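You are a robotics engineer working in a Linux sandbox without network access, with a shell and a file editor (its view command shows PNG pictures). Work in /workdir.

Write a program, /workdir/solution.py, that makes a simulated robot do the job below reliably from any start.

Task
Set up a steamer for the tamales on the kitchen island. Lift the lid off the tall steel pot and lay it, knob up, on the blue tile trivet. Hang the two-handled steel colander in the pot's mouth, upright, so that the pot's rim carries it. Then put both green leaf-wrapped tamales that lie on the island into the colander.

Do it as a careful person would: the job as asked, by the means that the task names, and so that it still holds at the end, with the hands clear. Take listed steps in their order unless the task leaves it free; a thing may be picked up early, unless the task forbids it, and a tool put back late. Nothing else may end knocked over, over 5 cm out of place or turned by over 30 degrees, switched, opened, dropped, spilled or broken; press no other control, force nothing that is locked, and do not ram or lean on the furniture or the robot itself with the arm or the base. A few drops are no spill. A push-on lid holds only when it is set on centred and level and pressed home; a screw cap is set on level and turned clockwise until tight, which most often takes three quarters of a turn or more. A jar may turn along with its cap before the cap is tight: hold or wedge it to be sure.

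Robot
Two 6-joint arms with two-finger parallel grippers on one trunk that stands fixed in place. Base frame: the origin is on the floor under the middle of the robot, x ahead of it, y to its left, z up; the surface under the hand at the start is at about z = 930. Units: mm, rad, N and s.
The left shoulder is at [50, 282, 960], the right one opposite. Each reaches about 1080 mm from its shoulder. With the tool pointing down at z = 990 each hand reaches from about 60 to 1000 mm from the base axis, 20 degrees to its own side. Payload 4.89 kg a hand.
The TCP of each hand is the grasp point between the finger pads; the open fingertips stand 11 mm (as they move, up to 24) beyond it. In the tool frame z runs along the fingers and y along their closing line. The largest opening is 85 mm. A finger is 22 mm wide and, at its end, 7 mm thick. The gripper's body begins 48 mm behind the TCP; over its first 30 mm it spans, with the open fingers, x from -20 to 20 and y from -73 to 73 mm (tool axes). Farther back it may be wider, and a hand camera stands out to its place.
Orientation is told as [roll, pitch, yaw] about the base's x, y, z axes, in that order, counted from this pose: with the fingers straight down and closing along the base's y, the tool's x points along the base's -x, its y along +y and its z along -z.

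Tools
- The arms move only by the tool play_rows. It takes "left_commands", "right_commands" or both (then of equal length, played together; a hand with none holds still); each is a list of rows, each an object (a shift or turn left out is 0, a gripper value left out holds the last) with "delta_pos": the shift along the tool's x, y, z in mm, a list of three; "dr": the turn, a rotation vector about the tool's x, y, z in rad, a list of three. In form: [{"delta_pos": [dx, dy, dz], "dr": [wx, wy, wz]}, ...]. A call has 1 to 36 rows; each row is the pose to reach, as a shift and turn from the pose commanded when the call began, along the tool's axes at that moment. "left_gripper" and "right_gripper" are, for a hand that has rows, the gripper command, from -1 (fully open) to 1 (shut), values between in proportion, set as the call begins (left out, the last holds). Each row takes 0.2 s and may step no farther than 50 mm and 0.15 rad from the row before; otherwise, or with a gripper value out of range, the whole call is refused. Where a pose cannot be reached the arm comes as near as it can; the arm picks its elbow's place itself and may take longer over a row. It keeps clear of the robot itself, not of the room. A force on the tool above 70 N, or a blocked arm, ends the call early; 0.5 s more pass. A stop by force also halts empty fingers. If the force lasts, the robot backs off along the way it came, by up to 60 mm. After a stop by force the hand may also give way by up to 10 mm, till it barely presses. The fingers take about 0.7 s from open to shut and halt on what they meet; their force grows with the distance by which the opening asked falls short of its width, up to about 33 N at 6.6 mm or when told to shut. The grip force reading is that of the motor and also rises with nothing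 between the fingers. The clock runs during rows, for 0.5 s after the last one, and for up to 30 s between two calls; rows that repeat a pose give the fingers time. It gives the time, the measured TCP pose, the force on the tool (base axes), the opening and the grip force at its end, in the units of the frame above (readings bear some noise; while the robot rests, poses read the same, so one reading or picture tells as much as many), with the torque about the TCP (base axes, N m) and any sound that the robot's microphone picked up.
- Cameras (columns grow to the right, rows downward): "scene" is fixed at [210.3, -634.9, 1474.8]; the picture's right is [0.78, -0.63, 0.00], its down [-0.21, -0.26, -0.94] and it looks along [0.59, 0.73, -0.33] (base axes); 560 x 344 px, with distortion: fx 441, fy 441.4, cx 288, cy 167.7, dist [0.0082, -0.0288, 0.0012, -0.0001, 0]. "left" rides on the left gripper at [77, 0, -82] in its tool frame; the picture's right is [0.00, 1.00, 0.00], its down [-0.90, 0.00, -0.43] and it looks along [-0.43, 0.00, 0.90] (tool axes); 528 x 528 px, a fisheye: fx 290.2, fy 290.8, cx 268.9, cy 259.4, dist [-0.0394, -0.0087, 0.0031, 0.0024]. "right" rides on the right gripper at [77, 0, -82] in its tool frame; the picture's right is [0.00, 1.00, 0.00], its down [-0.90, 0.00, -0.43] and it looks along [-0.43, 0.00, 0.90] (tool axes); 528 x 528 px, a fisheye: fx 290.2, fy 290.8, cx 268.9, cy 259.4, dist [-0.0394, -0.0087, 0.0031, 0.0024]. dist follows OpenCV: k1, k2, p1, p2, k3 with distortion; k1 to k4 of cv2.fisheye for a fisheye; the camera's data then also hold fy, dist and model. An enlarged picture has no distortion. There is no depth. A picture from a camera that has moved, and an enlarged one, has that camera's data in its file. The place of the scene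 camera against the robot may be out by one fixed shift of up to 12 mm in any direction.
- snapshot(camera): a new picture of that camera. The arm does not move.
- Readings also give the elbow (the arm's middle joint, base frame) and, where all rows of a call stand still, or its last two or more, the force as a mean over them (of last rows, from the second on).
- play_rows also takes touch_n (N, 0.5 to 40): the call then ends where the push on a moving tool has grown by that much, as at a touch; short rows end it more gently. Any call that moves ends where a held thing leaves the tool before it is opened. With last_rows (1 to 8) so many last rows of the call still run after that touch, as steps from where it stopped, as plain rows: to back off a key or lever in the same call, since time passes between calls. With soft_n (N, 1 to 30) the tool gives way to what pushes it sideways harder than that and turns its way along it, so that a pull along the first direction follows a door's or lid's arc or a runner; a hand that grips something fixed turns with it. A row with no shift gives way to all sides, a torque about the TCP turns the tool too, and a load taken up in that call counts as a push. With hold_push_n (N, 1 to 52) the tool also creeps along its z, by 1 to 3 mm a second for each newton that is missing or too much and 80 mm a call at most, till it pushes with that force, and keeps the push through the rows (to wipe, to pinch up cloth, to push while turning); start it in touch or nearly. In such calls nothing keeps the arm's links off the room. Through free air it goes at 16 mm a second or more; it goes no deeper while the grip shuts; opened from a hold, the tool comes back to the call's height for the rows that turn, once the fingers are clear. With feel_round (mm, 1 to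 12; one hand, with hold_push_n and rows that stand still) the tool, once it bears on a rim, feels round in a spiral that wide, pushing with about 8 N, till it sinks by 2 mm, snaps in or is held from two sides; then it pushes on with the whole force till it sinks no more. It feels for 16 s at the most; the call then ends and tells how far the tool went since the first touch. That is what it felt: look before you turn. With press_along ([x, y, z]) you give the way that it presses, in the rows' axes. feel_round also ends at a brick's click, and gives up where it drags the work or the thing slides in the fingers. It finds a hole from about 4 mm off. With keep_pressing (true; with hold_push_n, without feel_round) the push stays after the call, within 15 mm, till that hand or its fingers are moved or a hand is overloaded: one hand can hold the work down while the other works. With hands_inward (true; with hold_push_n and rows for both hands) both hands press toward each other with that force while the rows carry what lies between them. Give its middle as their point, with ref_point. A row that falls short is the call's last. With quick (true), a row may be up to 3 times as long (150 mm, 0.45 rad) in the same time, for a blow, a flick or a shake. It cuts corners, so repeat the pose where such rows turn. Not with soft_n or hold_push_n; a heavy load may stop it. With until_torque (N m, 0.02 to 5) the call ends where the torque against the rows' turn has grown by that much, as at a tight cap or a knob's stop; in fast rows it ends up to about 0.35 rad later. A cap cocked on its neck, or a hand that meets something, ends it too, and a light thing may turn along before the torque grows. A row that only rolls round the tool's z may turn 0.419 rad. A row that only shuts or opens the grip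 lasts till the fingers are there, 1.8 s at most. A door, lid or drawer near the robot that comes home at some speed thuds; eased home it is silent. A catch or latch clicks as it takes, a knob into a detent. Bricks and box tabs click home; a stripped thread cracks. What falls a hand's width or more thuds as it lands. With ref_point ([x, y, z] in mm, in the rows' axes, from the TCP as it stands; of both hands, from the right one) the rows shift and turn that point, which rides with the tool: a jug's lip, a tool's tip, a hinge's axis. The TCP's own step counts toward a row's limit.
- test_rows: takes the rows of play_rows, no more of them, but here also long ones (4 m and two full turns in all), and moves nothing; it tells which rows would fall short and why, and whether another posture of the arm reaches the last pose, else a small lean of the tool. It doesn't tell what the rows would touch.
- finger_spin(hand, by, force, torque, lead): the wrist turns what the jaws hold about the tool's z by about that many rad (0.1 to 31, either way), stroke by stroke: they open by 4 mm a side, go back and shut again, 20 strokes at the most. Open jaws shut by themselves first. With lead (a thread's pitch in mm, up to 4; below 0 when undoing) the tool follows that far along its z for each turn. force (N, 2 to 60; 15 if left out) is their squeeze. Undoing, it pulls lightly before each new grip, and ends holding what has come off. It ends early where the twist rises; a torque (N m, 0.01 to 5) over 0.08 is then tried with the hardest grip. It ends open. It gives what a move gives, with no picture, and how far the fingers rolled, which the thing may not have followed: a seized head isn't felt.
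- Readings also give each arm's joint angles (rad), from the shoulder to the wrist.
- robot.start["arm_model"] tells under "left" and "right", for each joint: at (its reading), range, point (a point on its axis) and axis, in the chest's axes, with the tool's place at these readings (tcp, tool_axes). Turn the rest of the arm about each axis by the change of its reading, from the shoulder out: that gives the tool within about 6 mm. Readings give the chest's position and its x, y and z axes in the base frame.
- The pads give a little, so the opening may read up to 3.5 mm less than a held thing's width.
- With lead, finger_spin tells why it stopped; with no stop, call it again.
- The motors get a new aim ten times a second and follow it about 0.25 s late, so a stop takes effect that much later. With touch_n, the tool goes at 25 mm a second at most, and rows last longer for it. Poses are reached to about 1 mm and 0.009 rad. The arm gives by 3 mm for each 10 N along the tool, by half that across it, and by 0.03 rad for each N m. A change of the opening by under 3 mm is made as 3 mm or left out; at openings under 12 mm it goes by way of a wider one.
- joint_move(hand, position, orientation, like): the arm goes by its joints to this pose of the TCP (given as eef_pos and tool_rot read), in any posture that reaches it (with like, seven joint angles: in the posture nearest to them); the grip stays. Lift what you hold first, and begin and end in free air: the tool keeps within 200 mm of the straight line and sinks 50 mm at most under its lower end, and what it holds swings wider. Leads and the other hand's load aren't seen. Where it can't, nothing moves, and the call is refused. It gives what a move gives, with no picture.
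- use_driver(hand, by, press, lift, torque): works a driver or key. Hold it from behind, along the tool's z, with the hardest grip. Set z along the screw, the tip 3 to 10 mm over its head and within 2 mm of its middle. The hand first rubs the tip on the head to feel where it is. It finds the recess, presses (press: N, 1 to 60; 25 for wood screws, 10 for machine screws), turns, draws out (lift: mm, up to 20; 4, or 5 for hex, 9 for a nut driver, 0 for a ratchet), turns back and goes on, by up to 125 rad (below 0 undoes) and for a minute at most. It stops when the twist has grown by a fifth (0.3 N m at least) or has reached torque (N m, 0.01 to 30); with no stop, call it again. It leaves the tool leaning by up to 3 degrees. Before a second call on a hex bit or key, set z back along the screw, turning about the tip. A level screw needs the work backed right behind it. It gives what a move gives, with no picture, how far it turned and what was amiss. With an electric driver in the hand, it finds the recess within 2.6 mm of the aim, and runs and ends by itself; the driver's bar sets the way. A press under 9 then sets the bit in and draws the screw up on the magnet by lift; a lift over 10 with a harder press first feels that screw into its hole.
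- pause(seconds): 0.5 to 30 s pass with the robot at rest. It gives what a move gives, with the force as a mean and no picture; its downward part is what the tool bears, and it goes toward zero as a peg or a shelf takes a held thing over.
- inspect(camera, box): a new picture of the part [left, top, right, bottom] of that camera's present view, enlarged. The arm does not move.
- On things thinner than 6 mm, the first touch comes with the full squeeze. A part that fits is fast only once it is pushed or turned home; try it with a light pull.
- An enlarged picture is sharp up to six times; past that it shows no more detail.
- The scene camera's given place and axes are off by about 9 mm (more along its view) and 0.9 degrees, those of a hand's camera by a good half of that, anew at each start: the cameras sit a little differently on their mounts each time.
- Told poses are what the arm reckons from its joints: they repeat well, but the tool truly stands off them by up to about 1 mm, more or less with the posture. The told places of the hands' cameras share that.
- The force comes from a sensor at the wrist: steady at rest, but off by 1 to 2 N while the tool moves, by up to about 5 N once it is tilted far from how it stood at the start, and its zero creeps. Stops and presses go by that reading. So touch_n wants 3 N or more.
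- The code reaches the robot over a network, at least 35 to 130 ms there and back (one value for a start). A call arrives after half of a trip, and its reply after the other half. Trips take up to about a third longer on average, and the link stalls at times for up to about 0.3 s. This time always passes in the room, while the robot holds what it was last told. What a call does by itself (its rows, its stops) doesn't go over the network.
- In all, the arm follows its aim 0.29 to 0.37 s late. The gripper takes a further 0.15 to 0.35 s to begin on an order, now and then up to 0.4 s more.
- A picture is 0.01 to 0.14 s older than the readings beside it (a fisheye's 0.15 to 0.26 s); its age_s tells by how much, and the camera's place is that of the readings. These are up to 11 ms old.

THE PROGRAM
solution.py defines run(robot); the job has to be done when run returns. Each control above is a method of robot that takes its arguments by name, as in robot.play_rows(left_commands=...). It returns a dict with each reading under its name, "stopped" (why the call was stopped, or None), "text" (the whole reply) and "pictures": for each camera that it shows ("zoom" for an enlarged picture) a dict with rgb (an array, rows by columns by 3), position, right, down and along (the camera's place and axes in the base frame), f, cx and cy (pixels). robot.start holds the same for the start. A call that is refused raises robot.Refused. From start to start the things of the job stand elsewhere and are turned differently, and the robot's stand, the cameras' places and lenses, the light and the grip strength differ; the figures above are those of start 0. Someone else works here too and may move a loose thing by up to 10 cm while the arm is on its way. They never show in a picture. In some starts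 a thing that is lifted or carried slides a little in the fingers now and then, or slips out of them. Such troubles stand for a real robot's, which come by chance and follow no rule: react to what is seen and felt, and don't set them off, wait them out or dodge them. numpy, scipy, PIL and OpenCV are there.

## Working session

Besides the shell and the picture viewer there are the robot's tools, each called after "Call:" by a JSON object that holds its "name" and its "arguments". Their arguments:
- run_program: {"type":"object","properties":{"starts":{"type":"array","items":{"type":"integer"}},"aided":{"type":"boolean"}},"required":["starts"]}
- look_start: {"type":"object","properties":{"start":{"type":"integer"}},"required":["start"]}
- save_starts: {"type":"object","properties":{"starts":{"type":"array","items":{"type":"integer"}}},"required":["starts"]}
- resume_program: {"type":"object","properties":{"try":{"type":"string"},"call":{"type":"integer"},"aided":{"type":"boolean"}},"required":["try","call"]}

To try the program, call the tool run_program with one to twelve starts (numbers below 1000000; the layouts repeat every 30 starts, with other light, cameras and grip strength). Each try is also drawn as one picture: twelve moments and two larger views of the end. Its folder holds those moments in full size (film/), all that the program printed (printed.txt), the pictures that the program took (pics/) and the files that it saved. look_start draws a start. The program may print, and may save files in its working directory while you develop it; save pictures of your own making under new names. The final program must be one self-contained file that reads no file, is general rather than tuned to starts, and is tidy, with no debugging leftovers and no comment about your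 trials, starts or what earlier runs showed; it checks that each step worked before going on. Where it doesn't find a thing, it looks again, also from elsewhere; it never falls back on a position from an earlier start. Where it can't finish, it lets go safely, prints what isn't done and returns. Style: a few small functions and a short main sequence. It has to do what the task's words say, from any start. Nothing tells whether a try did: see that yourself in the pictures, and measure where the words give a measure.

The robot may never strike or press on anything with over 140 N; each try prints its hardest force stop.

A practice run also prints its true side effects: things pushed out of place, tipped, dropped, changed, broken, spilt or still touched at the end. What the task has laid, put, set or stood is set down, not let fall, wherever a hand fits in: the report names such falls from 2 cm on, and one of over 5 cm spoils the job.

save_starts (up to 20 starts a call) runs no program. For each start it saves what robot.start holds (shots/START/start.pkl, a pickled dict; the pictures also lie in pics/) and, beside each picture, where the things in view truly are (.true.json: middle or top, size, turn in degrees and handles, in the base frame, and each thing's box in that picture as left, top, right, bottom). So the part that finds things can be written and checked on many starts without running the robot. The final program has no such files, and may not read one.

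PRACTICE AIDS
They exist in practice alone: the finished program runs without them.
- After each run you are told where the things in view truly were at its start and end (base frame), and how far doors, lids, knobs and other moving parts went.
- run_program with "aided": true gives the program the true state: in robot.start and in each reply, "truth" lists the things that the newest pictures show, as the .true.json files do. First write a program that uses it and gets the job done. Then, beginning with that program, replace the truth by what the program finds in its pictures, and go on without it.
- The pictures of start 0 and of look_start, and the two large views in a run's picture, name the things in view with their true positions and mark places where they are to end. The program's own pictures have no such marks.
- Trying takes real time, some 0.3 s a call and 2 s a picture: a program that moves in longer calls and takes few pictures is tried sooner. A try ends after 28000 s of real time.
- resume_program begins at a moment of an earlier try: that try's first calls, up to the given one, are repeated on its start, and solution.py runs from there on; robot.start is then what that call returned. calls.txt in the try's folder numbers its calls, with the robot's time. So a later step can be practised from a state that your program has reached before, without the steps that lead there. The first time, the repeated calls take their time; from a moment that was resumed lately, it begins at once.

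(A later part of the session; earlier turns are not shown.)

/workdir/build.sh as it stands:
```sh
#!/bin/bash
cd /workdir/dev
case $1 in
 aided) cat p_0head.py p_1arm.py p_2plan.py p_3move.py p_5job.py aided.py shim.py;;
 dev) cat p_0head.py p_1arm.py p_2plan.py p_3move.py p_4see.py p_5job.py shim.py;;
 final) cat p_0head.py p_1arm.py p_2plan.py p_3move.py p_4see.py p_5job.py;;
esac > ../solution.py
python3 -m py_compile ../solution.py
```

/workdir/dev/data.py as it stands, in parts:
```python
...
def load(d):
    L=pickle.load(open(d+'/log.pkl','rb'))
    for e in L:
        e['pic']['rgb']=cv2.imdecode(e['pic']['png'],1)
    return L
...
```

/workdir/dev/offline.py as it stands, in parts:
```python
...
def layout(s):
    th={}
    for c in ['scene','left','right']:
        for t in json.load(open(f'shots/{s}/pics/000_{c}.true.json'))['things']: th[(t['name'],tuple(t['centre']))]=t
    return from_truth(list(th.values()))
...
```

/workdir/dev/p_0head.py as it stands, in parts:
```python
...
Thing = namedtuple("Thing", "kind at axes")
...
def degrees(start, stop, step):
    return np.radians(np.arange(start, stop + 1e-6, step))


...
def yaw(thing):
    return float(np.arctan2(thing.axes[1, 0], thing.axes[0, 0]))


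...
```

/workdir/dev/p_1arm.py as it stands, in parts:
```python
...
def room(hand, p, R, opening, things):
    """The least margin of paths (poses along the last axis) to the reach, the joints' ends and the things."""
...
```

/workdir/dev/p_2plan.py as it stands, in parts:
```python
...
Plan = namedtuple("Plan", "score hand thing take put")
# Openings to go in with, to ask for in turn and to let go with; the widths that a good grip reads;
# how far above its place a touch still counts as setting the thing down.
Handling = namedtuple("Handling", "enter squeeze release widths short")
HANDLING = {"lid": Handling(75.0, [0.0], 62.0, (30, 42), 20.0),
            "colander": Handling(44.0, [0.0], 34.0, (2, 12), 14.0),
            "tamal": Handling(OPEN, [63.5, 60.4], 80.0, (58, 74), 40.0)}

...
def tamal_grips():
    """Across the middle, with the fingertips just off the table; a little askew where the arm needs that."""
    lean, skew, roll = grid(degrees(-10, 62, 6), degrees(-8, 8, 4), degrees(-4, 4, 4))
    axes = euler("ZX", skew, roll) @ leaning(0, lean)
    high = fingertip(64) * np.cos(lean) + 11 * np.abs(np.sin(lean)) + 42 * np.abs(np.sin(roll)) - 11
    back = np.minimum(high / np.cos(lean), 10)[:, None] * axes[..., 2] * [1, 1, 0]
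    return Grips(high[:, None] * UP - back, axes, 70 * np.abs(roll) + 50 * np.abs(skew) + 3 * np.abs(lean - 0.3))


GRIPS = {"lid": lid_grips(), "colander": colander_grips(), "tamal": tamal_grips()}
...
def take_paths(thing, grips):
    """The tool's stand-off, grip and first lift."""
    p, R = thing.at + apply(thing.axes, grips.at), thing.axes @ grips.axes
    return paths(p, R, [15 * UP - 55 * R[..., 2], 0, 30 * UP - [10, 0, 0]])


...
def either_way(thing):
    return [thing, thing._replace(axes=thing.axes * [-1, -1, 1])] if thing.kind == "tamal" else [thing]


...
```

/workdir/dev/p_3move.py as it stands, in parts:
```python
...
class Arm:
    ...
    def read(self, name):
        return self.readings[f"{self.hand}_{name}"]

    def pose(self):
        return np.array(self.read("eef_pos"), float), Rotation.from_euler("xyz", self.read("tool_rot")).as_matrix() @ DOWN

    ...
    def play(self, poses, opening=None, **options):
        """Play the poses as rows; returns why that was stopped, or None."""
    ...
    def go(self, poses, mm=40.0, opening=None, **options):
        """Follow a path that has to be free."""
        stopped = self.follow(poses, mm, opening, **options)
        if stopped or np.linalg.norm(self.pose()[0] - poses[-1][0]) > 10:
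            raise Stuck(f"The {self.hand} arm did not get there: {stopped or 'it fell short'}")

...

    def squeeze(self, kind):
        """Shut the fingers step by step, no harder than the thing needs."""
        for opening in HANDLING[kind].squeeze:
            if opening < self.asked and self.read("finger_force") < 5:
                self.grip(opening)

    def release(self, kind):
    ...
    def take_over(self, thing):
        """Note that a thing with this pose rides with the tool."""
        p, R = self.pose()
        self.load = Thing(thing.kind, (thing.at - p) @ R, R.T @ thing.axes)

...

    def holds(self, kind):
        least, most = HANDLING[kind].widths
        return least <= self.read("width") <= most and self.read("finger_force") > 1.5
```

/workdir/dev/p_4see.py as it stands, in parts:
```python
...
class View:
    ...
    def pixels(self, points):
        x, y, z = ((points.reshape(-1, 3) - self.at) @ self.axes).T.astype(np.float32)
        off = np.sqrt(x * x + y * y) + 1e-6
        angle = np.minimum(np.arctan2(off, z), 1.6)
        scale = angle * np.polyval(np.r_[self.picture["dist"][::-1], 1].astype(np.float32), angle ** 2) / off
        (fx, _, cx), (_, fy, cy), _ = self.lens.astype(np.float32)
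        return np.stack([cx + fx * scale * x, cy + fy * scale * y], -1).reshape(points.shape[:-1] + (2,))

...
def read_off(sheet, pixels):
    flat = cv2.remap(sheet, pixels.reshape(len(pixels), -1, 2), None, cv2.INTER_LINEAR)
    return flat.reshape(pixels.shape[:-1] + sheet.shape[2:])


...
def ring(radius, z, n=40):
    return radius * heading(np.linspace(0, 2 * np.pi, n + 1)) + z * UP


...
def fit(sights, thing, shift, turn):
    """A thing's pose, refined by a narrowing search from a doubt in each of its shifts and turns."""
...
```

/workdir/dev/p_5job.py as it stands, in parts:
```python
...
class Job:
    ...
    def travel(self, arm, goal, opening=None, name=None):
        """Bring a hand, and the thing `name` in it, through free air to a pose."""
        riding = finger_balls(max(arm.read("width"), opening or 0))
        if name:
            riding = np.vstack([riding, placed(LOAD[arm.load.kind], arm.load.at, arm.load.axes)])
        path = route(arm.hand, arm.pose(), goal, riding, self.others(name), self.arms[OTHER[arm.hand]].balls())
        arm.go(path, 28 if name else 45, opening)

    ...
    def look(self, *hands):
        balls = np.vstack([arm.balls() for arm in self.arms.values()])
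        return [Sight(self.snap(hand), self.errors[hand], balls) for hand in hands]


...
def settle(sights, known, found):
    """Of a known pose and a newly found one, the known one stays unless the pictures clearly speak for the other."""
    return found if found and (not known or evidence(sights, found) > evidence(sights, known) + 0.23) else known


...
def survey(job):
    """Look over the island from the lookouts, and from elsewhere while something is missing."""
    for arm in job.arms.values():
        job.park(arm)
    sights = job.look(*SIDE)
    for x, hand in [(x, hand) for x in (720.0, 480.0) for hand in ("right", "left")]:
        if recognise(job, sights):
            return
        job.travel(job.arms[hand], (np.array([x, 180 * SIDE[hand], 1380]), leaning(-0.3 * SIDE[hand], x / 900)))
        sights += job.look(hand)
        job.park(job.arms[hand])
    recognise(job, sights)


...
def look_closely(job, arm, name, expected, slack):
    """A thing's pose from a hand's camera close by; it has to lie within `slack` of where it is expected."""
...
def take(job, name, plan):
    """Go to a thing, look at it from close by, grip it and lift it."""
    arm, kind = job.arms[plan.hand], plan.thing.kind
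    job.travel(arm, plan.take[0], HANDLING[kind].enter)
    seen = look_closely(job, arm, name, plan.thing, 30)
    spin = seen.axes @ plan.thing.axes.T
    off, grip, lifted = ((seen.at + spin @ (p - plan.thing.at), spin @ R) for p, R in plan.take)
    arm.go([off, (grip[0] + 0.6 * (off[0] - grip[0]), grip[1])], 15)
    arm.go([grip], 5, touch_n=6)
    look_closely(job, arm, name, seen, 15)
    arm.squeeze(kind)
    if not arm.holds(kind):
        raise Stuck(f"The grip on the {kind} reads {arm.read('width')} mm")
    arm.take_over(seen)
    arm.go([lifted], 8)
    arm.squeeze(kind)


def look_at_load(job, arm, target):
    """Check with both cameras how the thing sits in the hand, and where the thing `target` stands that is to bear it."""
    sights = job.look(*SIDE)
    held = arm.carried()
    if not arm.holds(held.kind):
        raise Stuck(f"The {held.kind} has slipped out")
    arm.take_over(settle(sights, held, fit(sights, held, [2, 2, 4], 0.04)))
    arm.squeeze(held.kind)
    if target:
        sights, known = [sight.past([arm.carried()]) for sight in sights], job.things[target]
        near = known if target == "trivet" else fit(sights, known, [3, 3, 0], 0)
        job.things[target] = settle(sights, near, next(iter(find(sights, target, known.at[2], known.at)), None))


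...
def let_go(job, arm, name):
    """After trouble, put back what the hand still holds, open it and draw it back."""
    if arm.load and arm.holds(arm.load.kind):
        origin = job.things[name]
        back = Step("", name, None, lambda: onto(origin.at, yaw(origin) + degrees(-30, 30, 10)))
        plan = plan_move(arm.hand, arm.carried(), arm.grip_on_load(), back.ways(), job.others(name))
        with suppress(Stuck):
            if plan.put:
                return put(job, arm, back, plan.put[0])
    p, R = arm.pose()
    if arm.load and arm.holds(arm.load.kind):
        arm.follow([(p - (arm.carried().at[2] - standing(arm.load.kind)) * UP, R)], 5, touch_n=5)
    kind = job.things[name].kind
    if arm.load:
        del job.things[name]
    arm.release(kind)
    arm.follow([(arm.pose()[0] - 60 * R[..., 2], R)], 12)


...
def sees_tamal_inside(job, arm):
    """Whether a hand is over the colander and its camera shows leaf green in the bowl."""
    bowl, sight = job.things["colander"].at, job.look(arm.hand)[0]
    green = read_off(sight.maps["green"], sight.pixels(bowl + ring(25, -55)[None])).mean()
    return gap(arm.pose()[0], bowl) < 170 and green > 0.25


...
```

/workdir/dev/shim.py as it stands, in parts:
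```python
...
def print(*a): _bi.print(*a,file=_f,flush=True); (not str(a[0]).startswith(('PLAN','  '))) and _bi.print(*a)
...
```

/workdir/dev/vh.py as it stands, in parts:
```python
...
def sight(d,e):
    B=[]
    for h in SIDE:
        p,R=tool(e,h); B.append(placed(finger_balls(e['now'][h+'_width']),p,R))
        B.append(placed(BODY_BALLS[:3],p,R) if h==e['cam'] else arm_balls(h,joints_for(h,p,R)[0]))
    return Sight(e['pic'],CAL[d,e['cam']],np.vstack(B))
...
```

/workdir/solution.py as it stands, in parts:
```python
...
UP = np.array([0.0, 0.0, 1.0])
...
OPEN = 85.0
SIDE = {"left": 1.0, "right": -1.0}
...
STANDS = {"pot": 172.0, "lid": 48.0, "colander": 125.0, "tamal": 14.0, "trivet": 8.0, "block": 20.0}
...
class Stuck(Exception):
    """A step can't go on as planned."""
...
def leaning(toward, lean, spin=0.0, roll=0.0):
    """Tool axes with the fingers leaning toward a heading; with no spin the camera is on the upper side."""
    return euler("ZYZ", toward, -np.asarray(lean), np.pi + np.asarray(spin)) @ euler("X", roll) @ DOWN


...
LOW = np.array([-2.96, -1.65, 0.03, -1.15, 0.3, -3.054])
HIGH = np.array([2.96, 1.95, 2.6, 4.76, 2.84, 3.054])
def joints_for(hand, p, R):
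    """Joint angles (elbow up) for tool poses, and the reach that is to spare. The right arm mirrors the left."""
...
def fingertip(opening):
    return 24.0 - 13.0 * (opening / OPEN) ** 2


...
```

View /workdir/runs/050_start34/film.png

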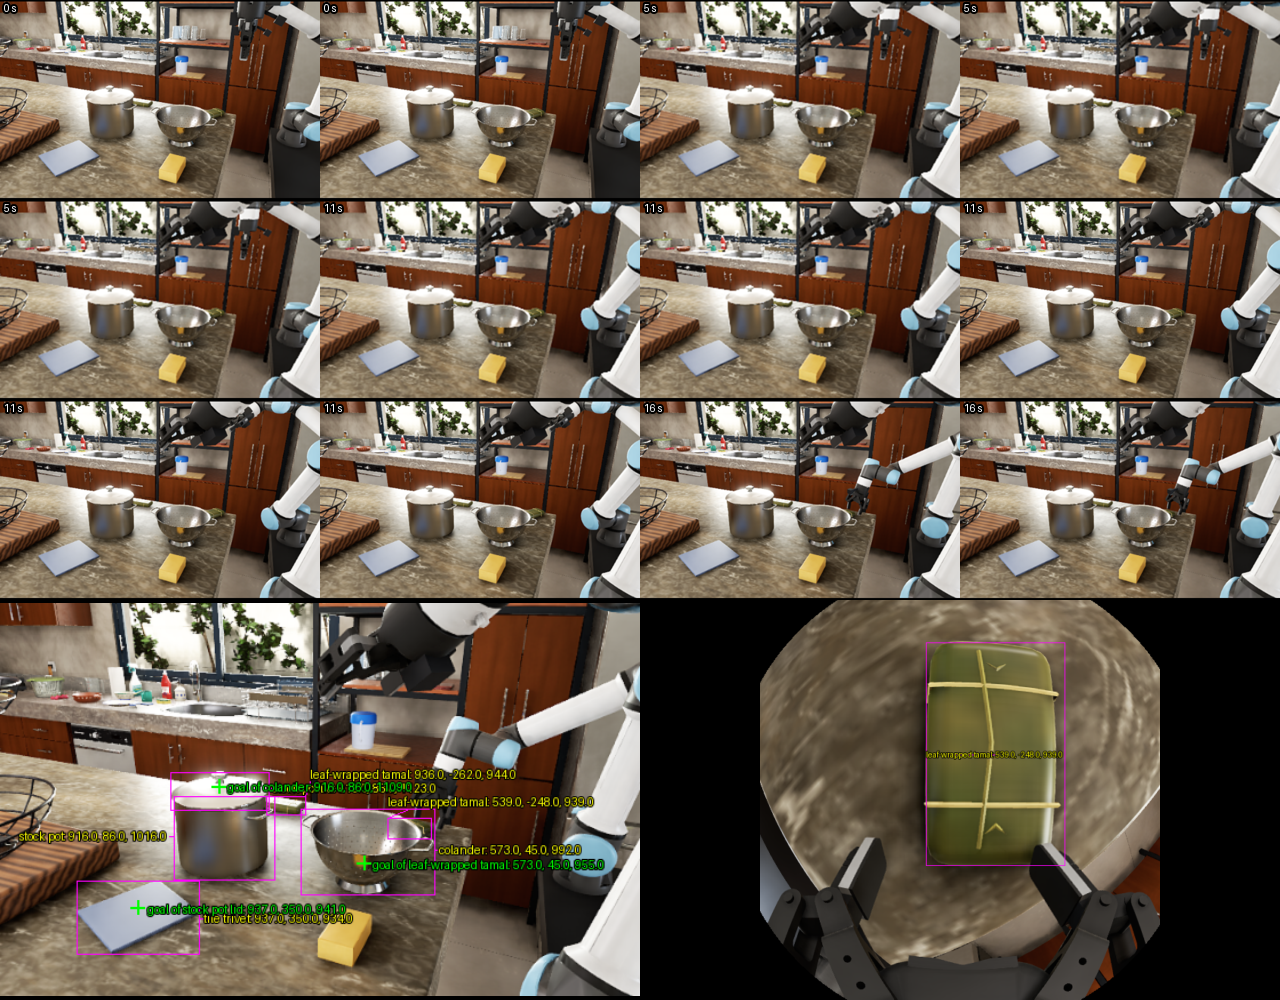

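```bash
cd /workdir && python3 - <<'E'
import re
def sub(f,a,b):
    s=open(f).read(); assert s.count(a)==1,(f,a,s.count(a)); open(f,'w').write(s.replace(a,b))
sub('dev/p_2plan.py','''# Openings to go in with, to ask for in turn and to let go with; the widths that a good grip reads;
# how far above its place a touch still counts as setting the thing down.
Handling = namedtuple("Handling", "enter squeeze release widths short")
HANDLING = {"lid": Handling(75.0, [0.0], 62.0, (30, 42), 20.0),
            "colander": Handling(44.0, [0.0], 34.0, (2, 12), 14.0),
            "tamal": Handling(OPEN, [63.5, 60.4], 80.0, (58, 74), 40.0)}''',
'''# Openings to go in with and to let go with; the widths that a good grip reads;
# how far above its place a touch still counts as setting the thing down.
Handling = namedtuple("Handling", "enter release widths short")
HANDLING = {"lid": Handling(75.0, 62.0, (30, 42), 20.0),
            "colander": Handling(44.0, 34.0, (2, 12), 14.0),
            "tamal": Handling(OPEN, 80.0, (54, 76), 40.0)}''')
sub('dev/p_2plan.py','with the fingertips just off the table; a little','with the fingertips down at the table; a little')
sub('dev/p_2plan.py','high = fingertip(64) * np.cos(lean) + 11 * np.abs(np.sin(lean)) + 42 * np.abs(np.sin(roll)) - 11',
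 'high = fingertip(66) * np.cos(lean) + 11 * np.abs(np.sin(lean)) + 42 * np.abs(np.sin(roll)) - STANDS["tamal"]')
sub('dev/p_3move.py','''    def squeeze(self, kind):
        """Shut the fingers step by step, no harder than the thing needs."""
        for opening in HANDLING[kind].squeeze:
            if opening < self.asked and self.read("finger_force") < 5:
                self.grip(opening)
''','''    def pinch(self):
        """Grip something soft on the table, no harder than it needs.

        The fingertips brush the table as they shut and then ease off it, so that the jaws settle slowly:
        after an abrupt halt they would drive on with the force meant for a rigid thing.
        """
        p, R = self.pose()
        for opening in (63.7, 60.5, 57.3):
            self.go([(p - 4 * UP, R)], 5, OPEN)
            self.play([(p + rise * UP, R) for rise in np.r_[-4, -4, np.linspace(-4, 3, 11)]], opening)
            self.grip(opening)
            if self.read("finger_force") > 4.3:
                break
''')
sub('dev/p_5job.py','''    seen = look_closely(job, arm, name, plan.thing, 30)
    spin = seen.axes @ plan.thing.axes.T
    off, grip, lifted = ((seen.at + spin @ (p - plan.thing.at), spin @ R) for p, R in plan.take)
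    arm.go([off, (grip[0] + 0.6 * (off[0] - grip[0]), grip[1])], 15)
    arm.go([grip], 5, touch_n=6)
    look_closely(job, arm, name, seen, 15)
    arm.squeeze(kind)
    if not arm.holds(kind):
        raise Stuck(f"The grip on the {kind} reads {arm.read('width')} mm")
    arm.take_over(seen)
    arm.go([lifted], 8)
    arm.squeeze(kind)
''','''    seen = look_closely(job, arm, name, plan.thing, 30)
    spin = seen.axes @ plan.thing.axes.T
    off, grip, lifted = ((seen.at + spin @ (p - plan.thing.at), spin @ R) for p, R in plan.take)
    arm.go([off, (grip[0] + 0.65 * (off[0] - grip[0]), grip[1])], 15)
    look_closely(job, arm, name, seen, 9)
    arm.go([grip], 4, touch_n=5)
    look_closely(job, arm, name, seen, 15)
    arm.take_over(seen)
    if kind == "tamal":
        arm.pinch()
    else:
        arm.grip(0.0)
    arm.confirm_grip()
    arm.go([lifted], 8)
    arm.confirm_grip()
''')
sub('dev/p_3move.py','''    def holds(self, kind):
        least, most = HANDLING[kind].widths
        return least <= self.read("width") <= most and self.read("finger_force") > 1.5
''','''    def holds(self):
        least, most = HANDLING[self.load.kind].widths if self.load else (0, 0)
        return least < self.read("width") < most and self.read("finger_force") > 1.5

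    def confirm_grip(self):
        if not self.holds():
            raise Stuck(f"The {self.load.kind} is not in the {self.hand} hand")
''')
sub('dev/p_5job.py','''    if not arm.holds(held.kind):
        raise Stuck(f"The {held.kind} has slipped out")
    arm.take_over(settle(sights, held, fit(sights, held, [2, 2, 4], 0.04)))
    arm.squeeze(held.kind)
''','''    arm.confirm_grip()
    arm.take_over(settle(sights, held, fit(sights, held, [2, 2, 4], 0.04)))
''')
s=open('dev/p_5job.py').read().replace('if arm.load and arm.holds(arm.load.kind):','if arm.holds():'); open('dev/p_5job.py','w').write(s)
sub('dev/p_5job.py','''        job.travel(job.arms[hand], (np.array([x, 180 * SIDE[hand], 1380]), leaning(-0.3 * SIDE[hand], x / 900)))
        sights += job.look(hand)
''','''        with suppress(Stuck):
            job.travel(job.arms[hand], (np.array([x, 180 * SIDE[hand], 1380]), leaning(-0.3 * SIDE[hand], x / 900)))
            sights += job.look(hand)
''')
sub('dev/p_5job.py','''    green = read_off(sight.maps["green"], sight.pixels(bowl + ring(25, -55)[None])).mean()''',
'''    green = read_off(sight.maps["green"] + sight.maps["yellow"], sight.pixels(bowl + ring(25, -55)[None])).mean()''')
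E
cat dev/vh.py; cat dev/plantest.py | head -40; ./build.sh final; python3 - <<'E'
exec(open('solution.py').read())
import json,glob
for hand in SIDE:
  for x in (720.,480.,560.):
    p,R=np.array([x, 180 * SIDE[hand], 1380]), leaning(-0.3 * SIDE[hand], x / 900)
    q,sp=joints_for(hand,p,R); print(hand,x,q.round(2),round(sp), (np.minimum(q-LOW,HIGH-q)).min().round(2))
E
```

```text
import sys,time,os; sys.path.insert(0,'dev')
from data import *
DEBUG={}
exec(''.join(open('dev/'+f).read() for f in ['p_0head.py','p_1arm.py','p_2plan.py','p_4see.py']))
np.set_printoptions(precision=2,suppress=True,linewidth=200)
RUNS=sorted(glob.glob('runs/008_start*')+glob.glob('runs/009_start1?')+glob.glob('runs/011_start4?'))
def truth(e):
    W={};n=0
    for t in e['truth']:
        k={'stock pot':('pot',86),'stock pot lid':('lid',21),'colander':('colander',62.5),'tile trivet':('trivet',4),'leaf-wrapped tamal':('tamal',0),'block of cheese':('block',0)}.get(t['name'])
        if not k: continue
        name=k[0]
        if name=='tamal': name+=str(n); n+=1
        W[name]=Thing(k[0],np.array(t['centre'],float)+k[1]*UP,euler('Z',np.radians(t.get('yaw',0))))
    return W
def tool(e,h): return np.array(e['now'][h+'_eef_pos']),Rotation.from_euler('xyz',e['now'][h+'_tool_rot']).as_matrix()@DOWN
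CAL=pickle.load(open('dev/cal.pkl','rb'))
def sight(d,e):
    B=[]
    for h in SIDE:
        p,R=tool(e,h); B.append(placed(finger_balls(e['now'][h+'_width']),p,R))
        B.append(placed(BODY_BALLS[:3],p,R) if h==e['cam'] else arm_balls(h,joints_for(h,p,R)[0]))
    return Sight(e['pic'],CAL[d,e['cam']],np.vstack(B))
import re
def newruns(*pats):
    D=sorted(d for p in pats for d in glob.glob('runs/'+p) if os.path.exists(d+'/trace.txt'))
    for d in D:
        c=re.findall(r'CAL \[(.*?)\] \[(.*?)\]',open(d+'/trace.txt').read())
        for h,(a,b) in zip(SIDE,c): CAL[d,h]=np.r_[np.array(a.split(),float),np.radians(np.array(b.split(),float))]
    return D
def draw(s,things,im=None):
    im=s.picture['rgb'].copy() if im is None else im
    for t,c in things:
        for u,v in s.pixels(t.at+LOOKS[t.kind][1].mean(1)@t.axes.T): cv2.circle(im,(round(u),round(v)),1,c,-1)
    return im
exec(''.join(open('dev/'+f).read() for f in ['p_0head.py','p_1arm.py','p_2plan.py','offline.py']))
import sys
def desc(pl):
    if pl.take is None or not np.isfinite(pl.score): return 'NONE'
    R=pl.take[1][1]; R2=pl.put[3][1]
    return f"{pl.hand[0]} {pl.score:5.1f} ln{np.degrees(np.arccos(-R[2,2])):3.0f}/{np.degrees(np.arccos(-R2[2,2])):3.0f} z{pl.goal.at[2]:.0f}"
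for s in map(int,sys.argv[1:]):
    W=layout(s); t0=time.time(); out=[]
    oth=lambda n:[t for k,t in W.items() if k!=n]
    pl=best_plan(W['lid'],onto_trivet(W['trivet']),oth('lid')); out.append(desc(pl)); W['lid']=Thing('lid',W['trivet'].at+48*UP,np.eye(3))
    pl=best_plan(W['colander'],into_pot(W['pot']),oth('colander')); out.append(desc(pl)); W['colander']=Thing('colander',W['pot'].at+48*UP,np.eye(3))
    for i,n in enumerate(sorted(['tamal0','tamal1'],key=lambda n:W[n].at[0])):
        pl=best_plan(W[n],into_colander(W['colander'],i),oth(n)); out.append(desc(pl))
        a=np.arctan2(30-420,600-60); sp=Thing('tamal',np.array([600,30,944.]),euler('Z',a))
        out.append('['+desc(best_plan(sp,into_colander(W['colander'],i),oth(n)))+']')
        out.append('<'+desc(best_plan(W[n],onto(sp.at,a+np.array([0,np.pi])),oth(n)))+'>')
        del W[n]
    print(s,' | '.join(out),f'{time.time()-t0:.1f}s',flush=True)
left 720.0 [0.11 0.15 1.18 2.11 1.43 3.01] 137 0.05
left 480.0 [ 0.22 -0.24  1.38  1.67  1.53  3.07] 186 -0.02
left 560.0 [ 0.17 -0.13  1.34  1.83  1.49  3.04] 177 0.02
right 720.0 [0.11 0.15 1.18 2.11 1.43 3.01] 137 0.05
right 480.0 [ 0.22 -0.24  1.38  1.67  1.53  3.07] 186 -0.02
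right 560.0 [ 0.17 -0.13  1.34  1.83  1.49  3.04] 177 0.02
```

```bash
cd /workdir && sed -i 's/leaning(-0.3 \* SIDE\[hand\], x \/ 900)/leaning(-0.6 * SIDE[hand], x \/ 900)/' dev/p_5job.py && cat dev/offline.py && cat > dev/far.py <<'E'
import sys,time
exec(''.join(open('dev/'+f).read() for f in ['p_0head.py','p_1arm.py','p_2plan.py','offline.py']))
def after(s):
    W=layout(s); W['lid']=Thing('lid',W['trivet'].at+48*UP,np.eye(3)); W['colander']=Thing('colander',W['pot'].at+48*UP,np.eye(3)); return W
def gripable(t,others):
    best=(-99,)
    for h in SIDE:
        for e in either_way(t):
            m=room(h,*take_paths(e,GRIPS['tamal']),OPEN,others); sc=np.where(m>0,np.minimum(m,12)-GRIPS['tamal'].cost,-50+m/100); k=sc.argmax()
            if sc[k]>best[0]:
                R=GRIPS['tamal'].axes[k]; best=(sc[k],h[0],m[k],np.degrees(np.arccos(-R[2,2])),np.degrees(np.arcsin(R[0,1])),np.degrees(np.arcsin(R[2,1])))
    return best
if __name__=='__main__':
  for s in range(20):
    W=after(s); out=f"{s} pot{W['pot'].at[:2].round().astype(int).tolist()}"
    for n in ('tamal0','tamal1'):
        t=W[n]; b=gripable(t,[v for k,v in W.items() if k!=n and (v.kind!='tamal' or v.at[0]>t.at[0])])
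        out+=f" | {t.at[:2].round().astype(int).tolist()} y{(np.degrees(yaw(t))+90)%180-90:.0f} {b[1]} m{b[2]:.0f} L{b[3]:.0f} s{b[4]:.0f} r{b[5]:.0f}"
    print(out)
E
python3 dev/far.py
```

```text
import json,os,pickle,time
def layout(s):
    th={}
    for c in ['scene','left','right']:
        for t in json.load(open(f'shots/{s}/pics/000_{c}.true.json'))['things']: th[(t['name'],tuple(t['centre']))]=t
    return from_truth(list(th.values()))
def from_truth(L):
    W={};n=0
    for t in L:
        c=np.array(t['centre'],float); ax=euler('Z',np.radians(t.get('yaw',0)))
        k={'stock pot':('pot',86),'stock pot lid':('lid',21),'colander':('colander',62.5),'tile trivet':('trivet',4),'leaf-wrapped tamal':('tamal',0),'block of cheese':('block',0)}[t['name']]
        name=k[0]
        if name=='tamal': name+=str(n); n+=1
        W[name]=Thing(k[0],c+k[1]*UP,ax)
    return W
0 pot[935, 117] | [688, -66] y78 l m56 L20 s-0 r-0 | [963, -205] y55 r m24 L20 s-0 r-0
1 pot[909, 67] | [768, -266] y-78 r m56 L20 s-0 r-0 | [1014, -179] y6 r m9 L26 s-8 r-0
2 pot[878, -12] | [546, -298] y-80 l m56 L20 s-0 r-0 | [788, -363] y-5 r m20 L20 s-0 r-0
3 pot[889, 80] | [473, -198] y14 l m56 L20 s-0 r-0 | [808, -157] y-87 r m47 L20 s-0 r-0
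4 pot[916, 86] | [493, -282] y56 l m56 L20 s-0 r-0 | [936, -262] y1 r m33 L10 s-0 r0
5 pot[778, 0] | [485, -302] y-72 l m56 L20 s-0 r-0 | [710, -251] y-17 r m47 L20 s-0 r-0
6 pot[963, -39] | [786, -207] y-89 r m53 L20 s-0 r-0 | [1006, -262] y45 r m27 L26 s-0 r-0
7 pot[799, 100] | [437, -180] y68 l m56 L20 s-0 r-0 | [995, 18] y45 r m5 L56 s-0 r-0
8 pot[885, -6] | [748, -312] y84 r m56 L20 s-0 r-0 | [1038, -225] y-26 r m3 L26 s8 r-4
9 pot[940, 73] | [692, -199] y-27 l m12 L20 s-0 r-0 | [870, -197] y-57 r m37 L20 s-0 r-0
10 pot[921, 72] | [525, -313] y-19 l m56 L20 s-0 r-0 | [1022, -283] y0 r m8 L26 s-8 r-0
11 pot[824, -79] | [431, -336] y9 l m56 L20 s-0 r-0 | [828, -355] y54 r m20 L20 s-0 r-0
12 pot[1005, 82] | [619, -166] y-12 l m56 L20 s-0 r-0 | [856, -204] y-35 r m56 L20 s-0 r-0
13 pot[850, 158] | [552, -155] y2 l m56 L20 s-0 r-0 | [740, -188] y12 l m23 L20 s-0 r-0
14 pot[906, 41] | [646, -232] y-41 r m56 L20 s-0 r-0 | [1018, -167] y-57 r m-18 L38 s8 r-4
15 pot[965, 15] | [430, -347] y3 l m56 L20 s-0 r-0 | [992, -348] y55 r m25 L26 s-0 r-0
16 pot[871, 66] | [504, -175] y-82 l m56 L20 s-0 r-0 | [942, -223] y25 r m56 L20 s-0 r-0
17 pot[957, 163] | [553, -169] y-8 l m56 L20 s-0 r-0 | [682, -273] y-81 l m31 L20 s-0 r-0
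18 pot[934, 32] | [706, -235] y-7 l m36 L20 s-0 r-0 | [913, -312] y-85 r m15 L20 s-4 r-0
19 pot[958, 82] | [777, -178] y-4 l m26 L20 s-0 r-0 | [960, -362] y37 r m56 L20 s-0 r-0
```

```bash
cd /workdir; ls; ls dev; cat build.sh; cat dev/p_0head.py dev/p_1arm.py
```

```text
__pycache__
build.sh
dev
mont.py
pics
runs
shots
show_truth.py
solution.py
start0
aided.py
cal.pkl
data.py
e1.py
e2.py
e3.py
e4.py
e5.py
events.py
far.py
filmtest.py
frames.py
geom.py
grips.py
griptest.py
kin.py
lib.py
many.py
manyshow.py
mk_many.sh
mot.py
offline.py
p_0head.py
p_1arm.py
p_2plan.py
p_3move.py
p_4see.py
p_5job.py
plantest.py
r0.pkl
r1.pkl
shim.py
skewtest.py
slide.py
strength.py
t14.py
t45.py
t7.py
v0.py
v1.py
v10.py
v11.py
v12.py
v13.py
v2.py
v3.py
v4.py
v5.py
v6.py
v7.py
v7s.py
v8.py
v9.py
vh.py
#!/bin/bash
cd /workdir/dev
case $1 in
 aided) cat p_0head.py p_1arm.py p_2plan.py p_3move.py p_5job.py aided.py shim.py;;
 dev) cat p_0head.py p_1arm.py p_2plan.py p_3move.py p_4see.py p_5job.py shim.py;;
 final) cat p_0head.py p_1arm.py p_2plan.py p_3move.py p_4see.py p_5job.py;;
esac > ../solution.py
python3 -m py_compile ../solution.py
"""Set up a steamer: lid onto the trivet, colander into the pot, both tamales into the colander.

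Lengths are in mm, angles in rad. A pose is a pair (place, axes) in the base frame.
"""
from collections import Counter, namedtuple
from contextlib import suppress
from copy import copy
from itertools import combinations

import cv2
import numpy as np
from scipy.optimize import least_squares
from scipy.spatial.transform import Rotation

TABLE = 930.0
UP = np.array([0.0, 0.0, 1.0])
DOWN = np.diag([-1.0, 1.0, -1.0])
OPEN = 85.0
SIDE = {"left": 1.0, "right": -1.0}
OTHER = {"left": "right", "right": "left"}

# A thing is placed by the middle of its knob (lid), of its rim (pot, colander) or of its body.
Thing = namedtuple("Thing", "kind at axes")
STANDS = {"pot": 172.0, "lid": 48.0, "colander": 125.0, "tamal": 14.0, "trivet": 8.0, "block": 20.0}
LID_OVER_POT, COLANDER_OVER_POT = 42.0, 48.0
SECTIONS = {
    "pot": [(0, -170), (104, -170), (104, -27), (138, -27), (104, -27), (104, 0), (109, 0)],
    "lid": [(110, -42), (60, -27), (10, -20), (18, 6), (0, 6)],
    "colander": [(0, -101), (51, -101), (74, -88), (91, -68), (102, -48), (107, -28), (111, 0), (118, 0),
                 (118, -8), (148, -8)],
    "tamal": [(41, -14), (41, 14), (0, 14)],
    "trivet": [(120, 0), (0, 0)],
    "block": [(62, -20), (62, 20), (0, 20)],
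}
STRETCH = {"tamal": 32.0}


class Stuck(Exception):
    """A step can't go on as planned."""


# ---------------------------------------------------------------- geometry

def unit(v):
    return v / np.maximum(np.linalg.norm(v, axis=-1, keepdims=True), 1e-9)


def dot(a, b):
    return (a * b).sum(-1)


def apply(axes, v):
    return (axes @ np.asarray(v, float)[..., None])[..., 0]


def heading(angle):
    return np.stack([np.cos(angle), np.sin(angle), np.zeros_like(angle)], -1)


def euler(order, *angles):
    """Rotations about the moving axes named in `order`, for whole arrays of angles."""
    a = np.stack(np.broadcast_arrays(*angles), -1).astype(float)
    return Rotation.from_euler(order, a.reshape(-1, len(order))).as_matrix().reshape(a.shape[:-1] + (3, 3))


def leaning(toward, lean, spin=0.0, roll=0.0):
    """Tool axes with the fingers leaning toward a heading; with no spin the camera is on the upper side."""
    return euler("ZYZ", toward, -np.asarray(lean), np.pi + np.asarray(spin)) @ euler("X", roll) @ DOWN


def grid(*values):
    return [g.ravel() for g in np.meshgrid(*values, indexing="ij")]


def degrees(start, stop, step):
    return np.radians(np.arange(start, stop + 1e-6, step))


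def gap(a, b):
    return float(np.linalg.norm((a - b)[:2]))


def yaw(thing):
    return float(np.arctan2(thing.axes[1, 0], thing.axes[0, 0]))


def tilt(thing):
    return float(np.arccos(np.clip(thing.axes[2, 2], -1, 1)))


# ---------------------------------------------------------------- the arms' reach and clearance

BASE = np.array([60.0, 420.0, 960.0])
UPPER, FORE, OFFSET, WRIST, HAND = 425.0, 392.0, 134.0, 100.0, 242.0
LOW = np.array([-2.96, -1.65, 0.03, -1.15, 0.3, -3.054])
HIGH = np.array([2.96, 1.95, 2.6, 4.76, 2.84, 3.054])


def joints_for(hand, p, R):
    """Joint angles (elbow up) for tool poses, and the reach that is to spare. The right arm mirrors the left."""
    mirror = np.array([1.0, SIDE[hand], 1.0])
    x, z = R[..., 0] * mirror, R[..., 2] * mirror
    wrist = p * mirror - HAND * z - BASE
    aside = np.arcsin(np.minimum(OFFSET / np.hypot(wrist[..., 0], wrist[..., 1]), 1))
    plane = np.arctan2(wrist[..., 1], wrist[..., 0]) + aside
    ahead, across = heading(plane), heading(plane + np.pi / 2)
    link = unit(np.cross(z, across))
    out, high = dot(wrist - WRIST * link, ahead), (wrist - WRIST * link)[..., 2]
    span = np.hypot(out, high)
    bend = np.arccos(np.clip((span ** 2 - UPPER ** 2 - FORE ** 2) / (2 * UPPER * FORE), -1, 1))
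    swing = np.arctan2(out, high) - np.arctan2(FORE * np.sin(bend), UPPER + FORE * np.cos(bend))
    pitch = swing + bend + np.arctan2(link[..., 2], dot(link, ahead))
    side = np.arccos(np.clip(-dot(z, across), -1, 1))
    spin = np.arctan2(-dot(x, np.cross(link, z)), -dot(x, link))
    return np.stack([-plane, swing, bend, pitch, side, spin], -1), UPPER + FORE - span


def posture(hand, q):
    """The tool's pose at joint angles, and the corners of the arm from the shoulder to the wrist."""
    mirror = np.array([1.0, SIDE[hand], 1.0])
    plane, swing, bend, pitch, side, spin = np.moveaxis(q, -1, 0)
    across = heading(np.pi / 2 - plane)
    elbow = BASE + UPPER * euler("ZY", -plane, swing)[..., 2]
    end = elbow + FORE * euler("ZY", -plane, swing + bend)[..., 2]
    frame = euler("ZY", -plane, swing + bend - pitch)
    R = frame @ euler("XZ", side - np.pi / 2, spin) @ DOWN
    knuckle, link = end - OFFSET * across, frame[..., 0]
    corners = [BASE - 138 * across, elbow - 138 * across, elbow, end, end + 15 * across,
               knuckle, knuckle - 20 * link, knuckle + WRIST * link]
    p = corners[-1] + HAND * R[..., 2]
    return p * mirror, mirror[:, None] * R * mirror, np.stack(corners, -2) * mirror


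def reach_heading(hand, at):
    """The heading from an arm's shoulder to a place."""
    return np.arctan2(at[1] - SIDE[hand] * BASE[1], at[0] - BASE[0])


def fingertip(opening):
    return 24.0 - 13.0 * (opening / OPEN) ** 2


def finger_balls(opening):
    """Balls (x, y, z, radius in the tool's frame) that cover both fingers."""
    y, z = opening / 2, fingertip(opening)
    root, knee = np.array([0, y + 14, z - 45, 17]), np.array([0, 52 + 0.12 * opening, -72 - 0.2 * opening, 16])
    one = np.array([(6, y + 4, z - 4, 5), (-6, y + 4, z - 4, 5), (0, y + 5, z - 20, 11), root, (root + knee) / 2, knee])
    return np.vstack([one, one * [1, -1, 1, 1]])


BODY_BALLS = np.array([(0, 0, -70, 24), (0, 22, -80, 22), (0, -22, -80, 22), (84, 0, -102, 25), (55, 0, -117, 10)]
                      + [(0, 0, z, 40) for z in range(-115, -280, -26)]
                      + [(-47, y, z, 11) for y in (-7, 7) for z in (-88, -104, -120)], float)
LINK_BALLS = [(0, t, 60) for t in (0.45, 0.6, 0.75, 0.9)] + [(1, t, 64) for t in (0, 0.5, 1)] \
    + [(2, t, 58) for t in np.arange(0.14, 1, 0.14)] + [(k, t, 50) for k in (4, 6) for t in (0, 0.5, 1)]


def placed(balls, p, R):
    """Balls that ride with a pose, in the frame in which that pose is given."""
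    centres = p[..., None, :] + balls[:, :3] @ np.swapaxes(R, -1, -2)
    return np.concatenate([centres, np.broadcast_to(balls[:, 3:], centres.shape[:-1] + (1,))], -1)


def arm_balls(hand, q):
    p, R, corners = posture(hand, q)
    first, part, radius = (np.array(v) for v in zip(*LINK_BALLS))
    centres = corners[..., first, :] * (1 - part[:, None]) + corners[..., first + 1, :] * part[:, None]
    links = np.concatenate([centres, np.broadcast_to(radius[:, None], centres.shape[:-1] + (1,))], -1)
    return np.concatenate([links, placed(BODY_BALLS, p, R)], -2)


def lookout(hand):
    """Where a hand waits, out of the other's way and with the island in view."""
    return np.array([480.0, 400.0 * SIDE[hand], 1400.0]), leaning(-0.6 * SIDE[hand], 0.95)


def apart(balls, others):
    """How far balls keep outside of the distance at which the robot stops for its own other arm."""
    least = np.full(balls.shape[:-2], np.inf)
    for other in others:
        least = np.minimum(least, (np.linalg.norm(balls[..., :3] - other[:3], axis=-1) - balls[..., 3] - other[3]).min(-1))
    return least - 42


def distance_map(section):
    sheet = np.ones((800, 400), np.uint8)
    cv2.polylines(sheet, [np.array(section, np.int32) + np.array([0, 400], np.int32)], False, 0)
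    return cv2.distanceTransform(sheet, cv2.DIST_L2, cv2.DIST_MASK_PRECISE)


DISTANCE = {kind: distance_map(section) for kind, section in SECTIONS.items()}


def clearance(balls, things):
    """The least distance from balls to things, each taken as its section turned about its axis and stretched."""
    least = np.full(balls.shape[:-2], 200.0)
    for thing in things:
        v = (balls[..., :3] - thing.at) @ thing.axes
        rows = np.clip(v[..., 2] + 400.5, 0, 799).astype(int)
        along = np.maximum(np.abs(v[..., 0]) - STRETCH.get(thing.kind, 0), 0)
        cols = np.minimum(np.hypot(along, v[..., 1]) + 0.5, 399).astype(int)
        least = np.minimum(least, (DISTANCE[thing.kind][rows, cols] - balls[..., 3]).min(-1))
    return least


def room(hand, p, R, opening, things):
    """The least margin of paths (poses along the last axis) to the reach, the joints' ends and the things."""
    q, spare = joints_for(hand, p, R)
    margin = np.minimum(spare - 3, 300 * (np.minimum(q - LOW, HIGH - q).min(-1) - 0.03)).min(-1)
    margin[np.abs(np.diff(q, axis=-2)).max((-1, -2)) > 1.5] = -100
    ok = margin > 0
    arm, fingers = arm_balls(hand, q[ok]), placed(finger_balls(opening), p[ok], R[ok])
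    free = np.minimum(clearance(np.concatenate([arm, fingers], -2), things) - 2,
                      (arm[..., 2] - arm[..., 3]).min(-1) - TABLE - 5)
    margin[ok] = np.minimum(margin[ok], free.min(-1))
    return margin
```

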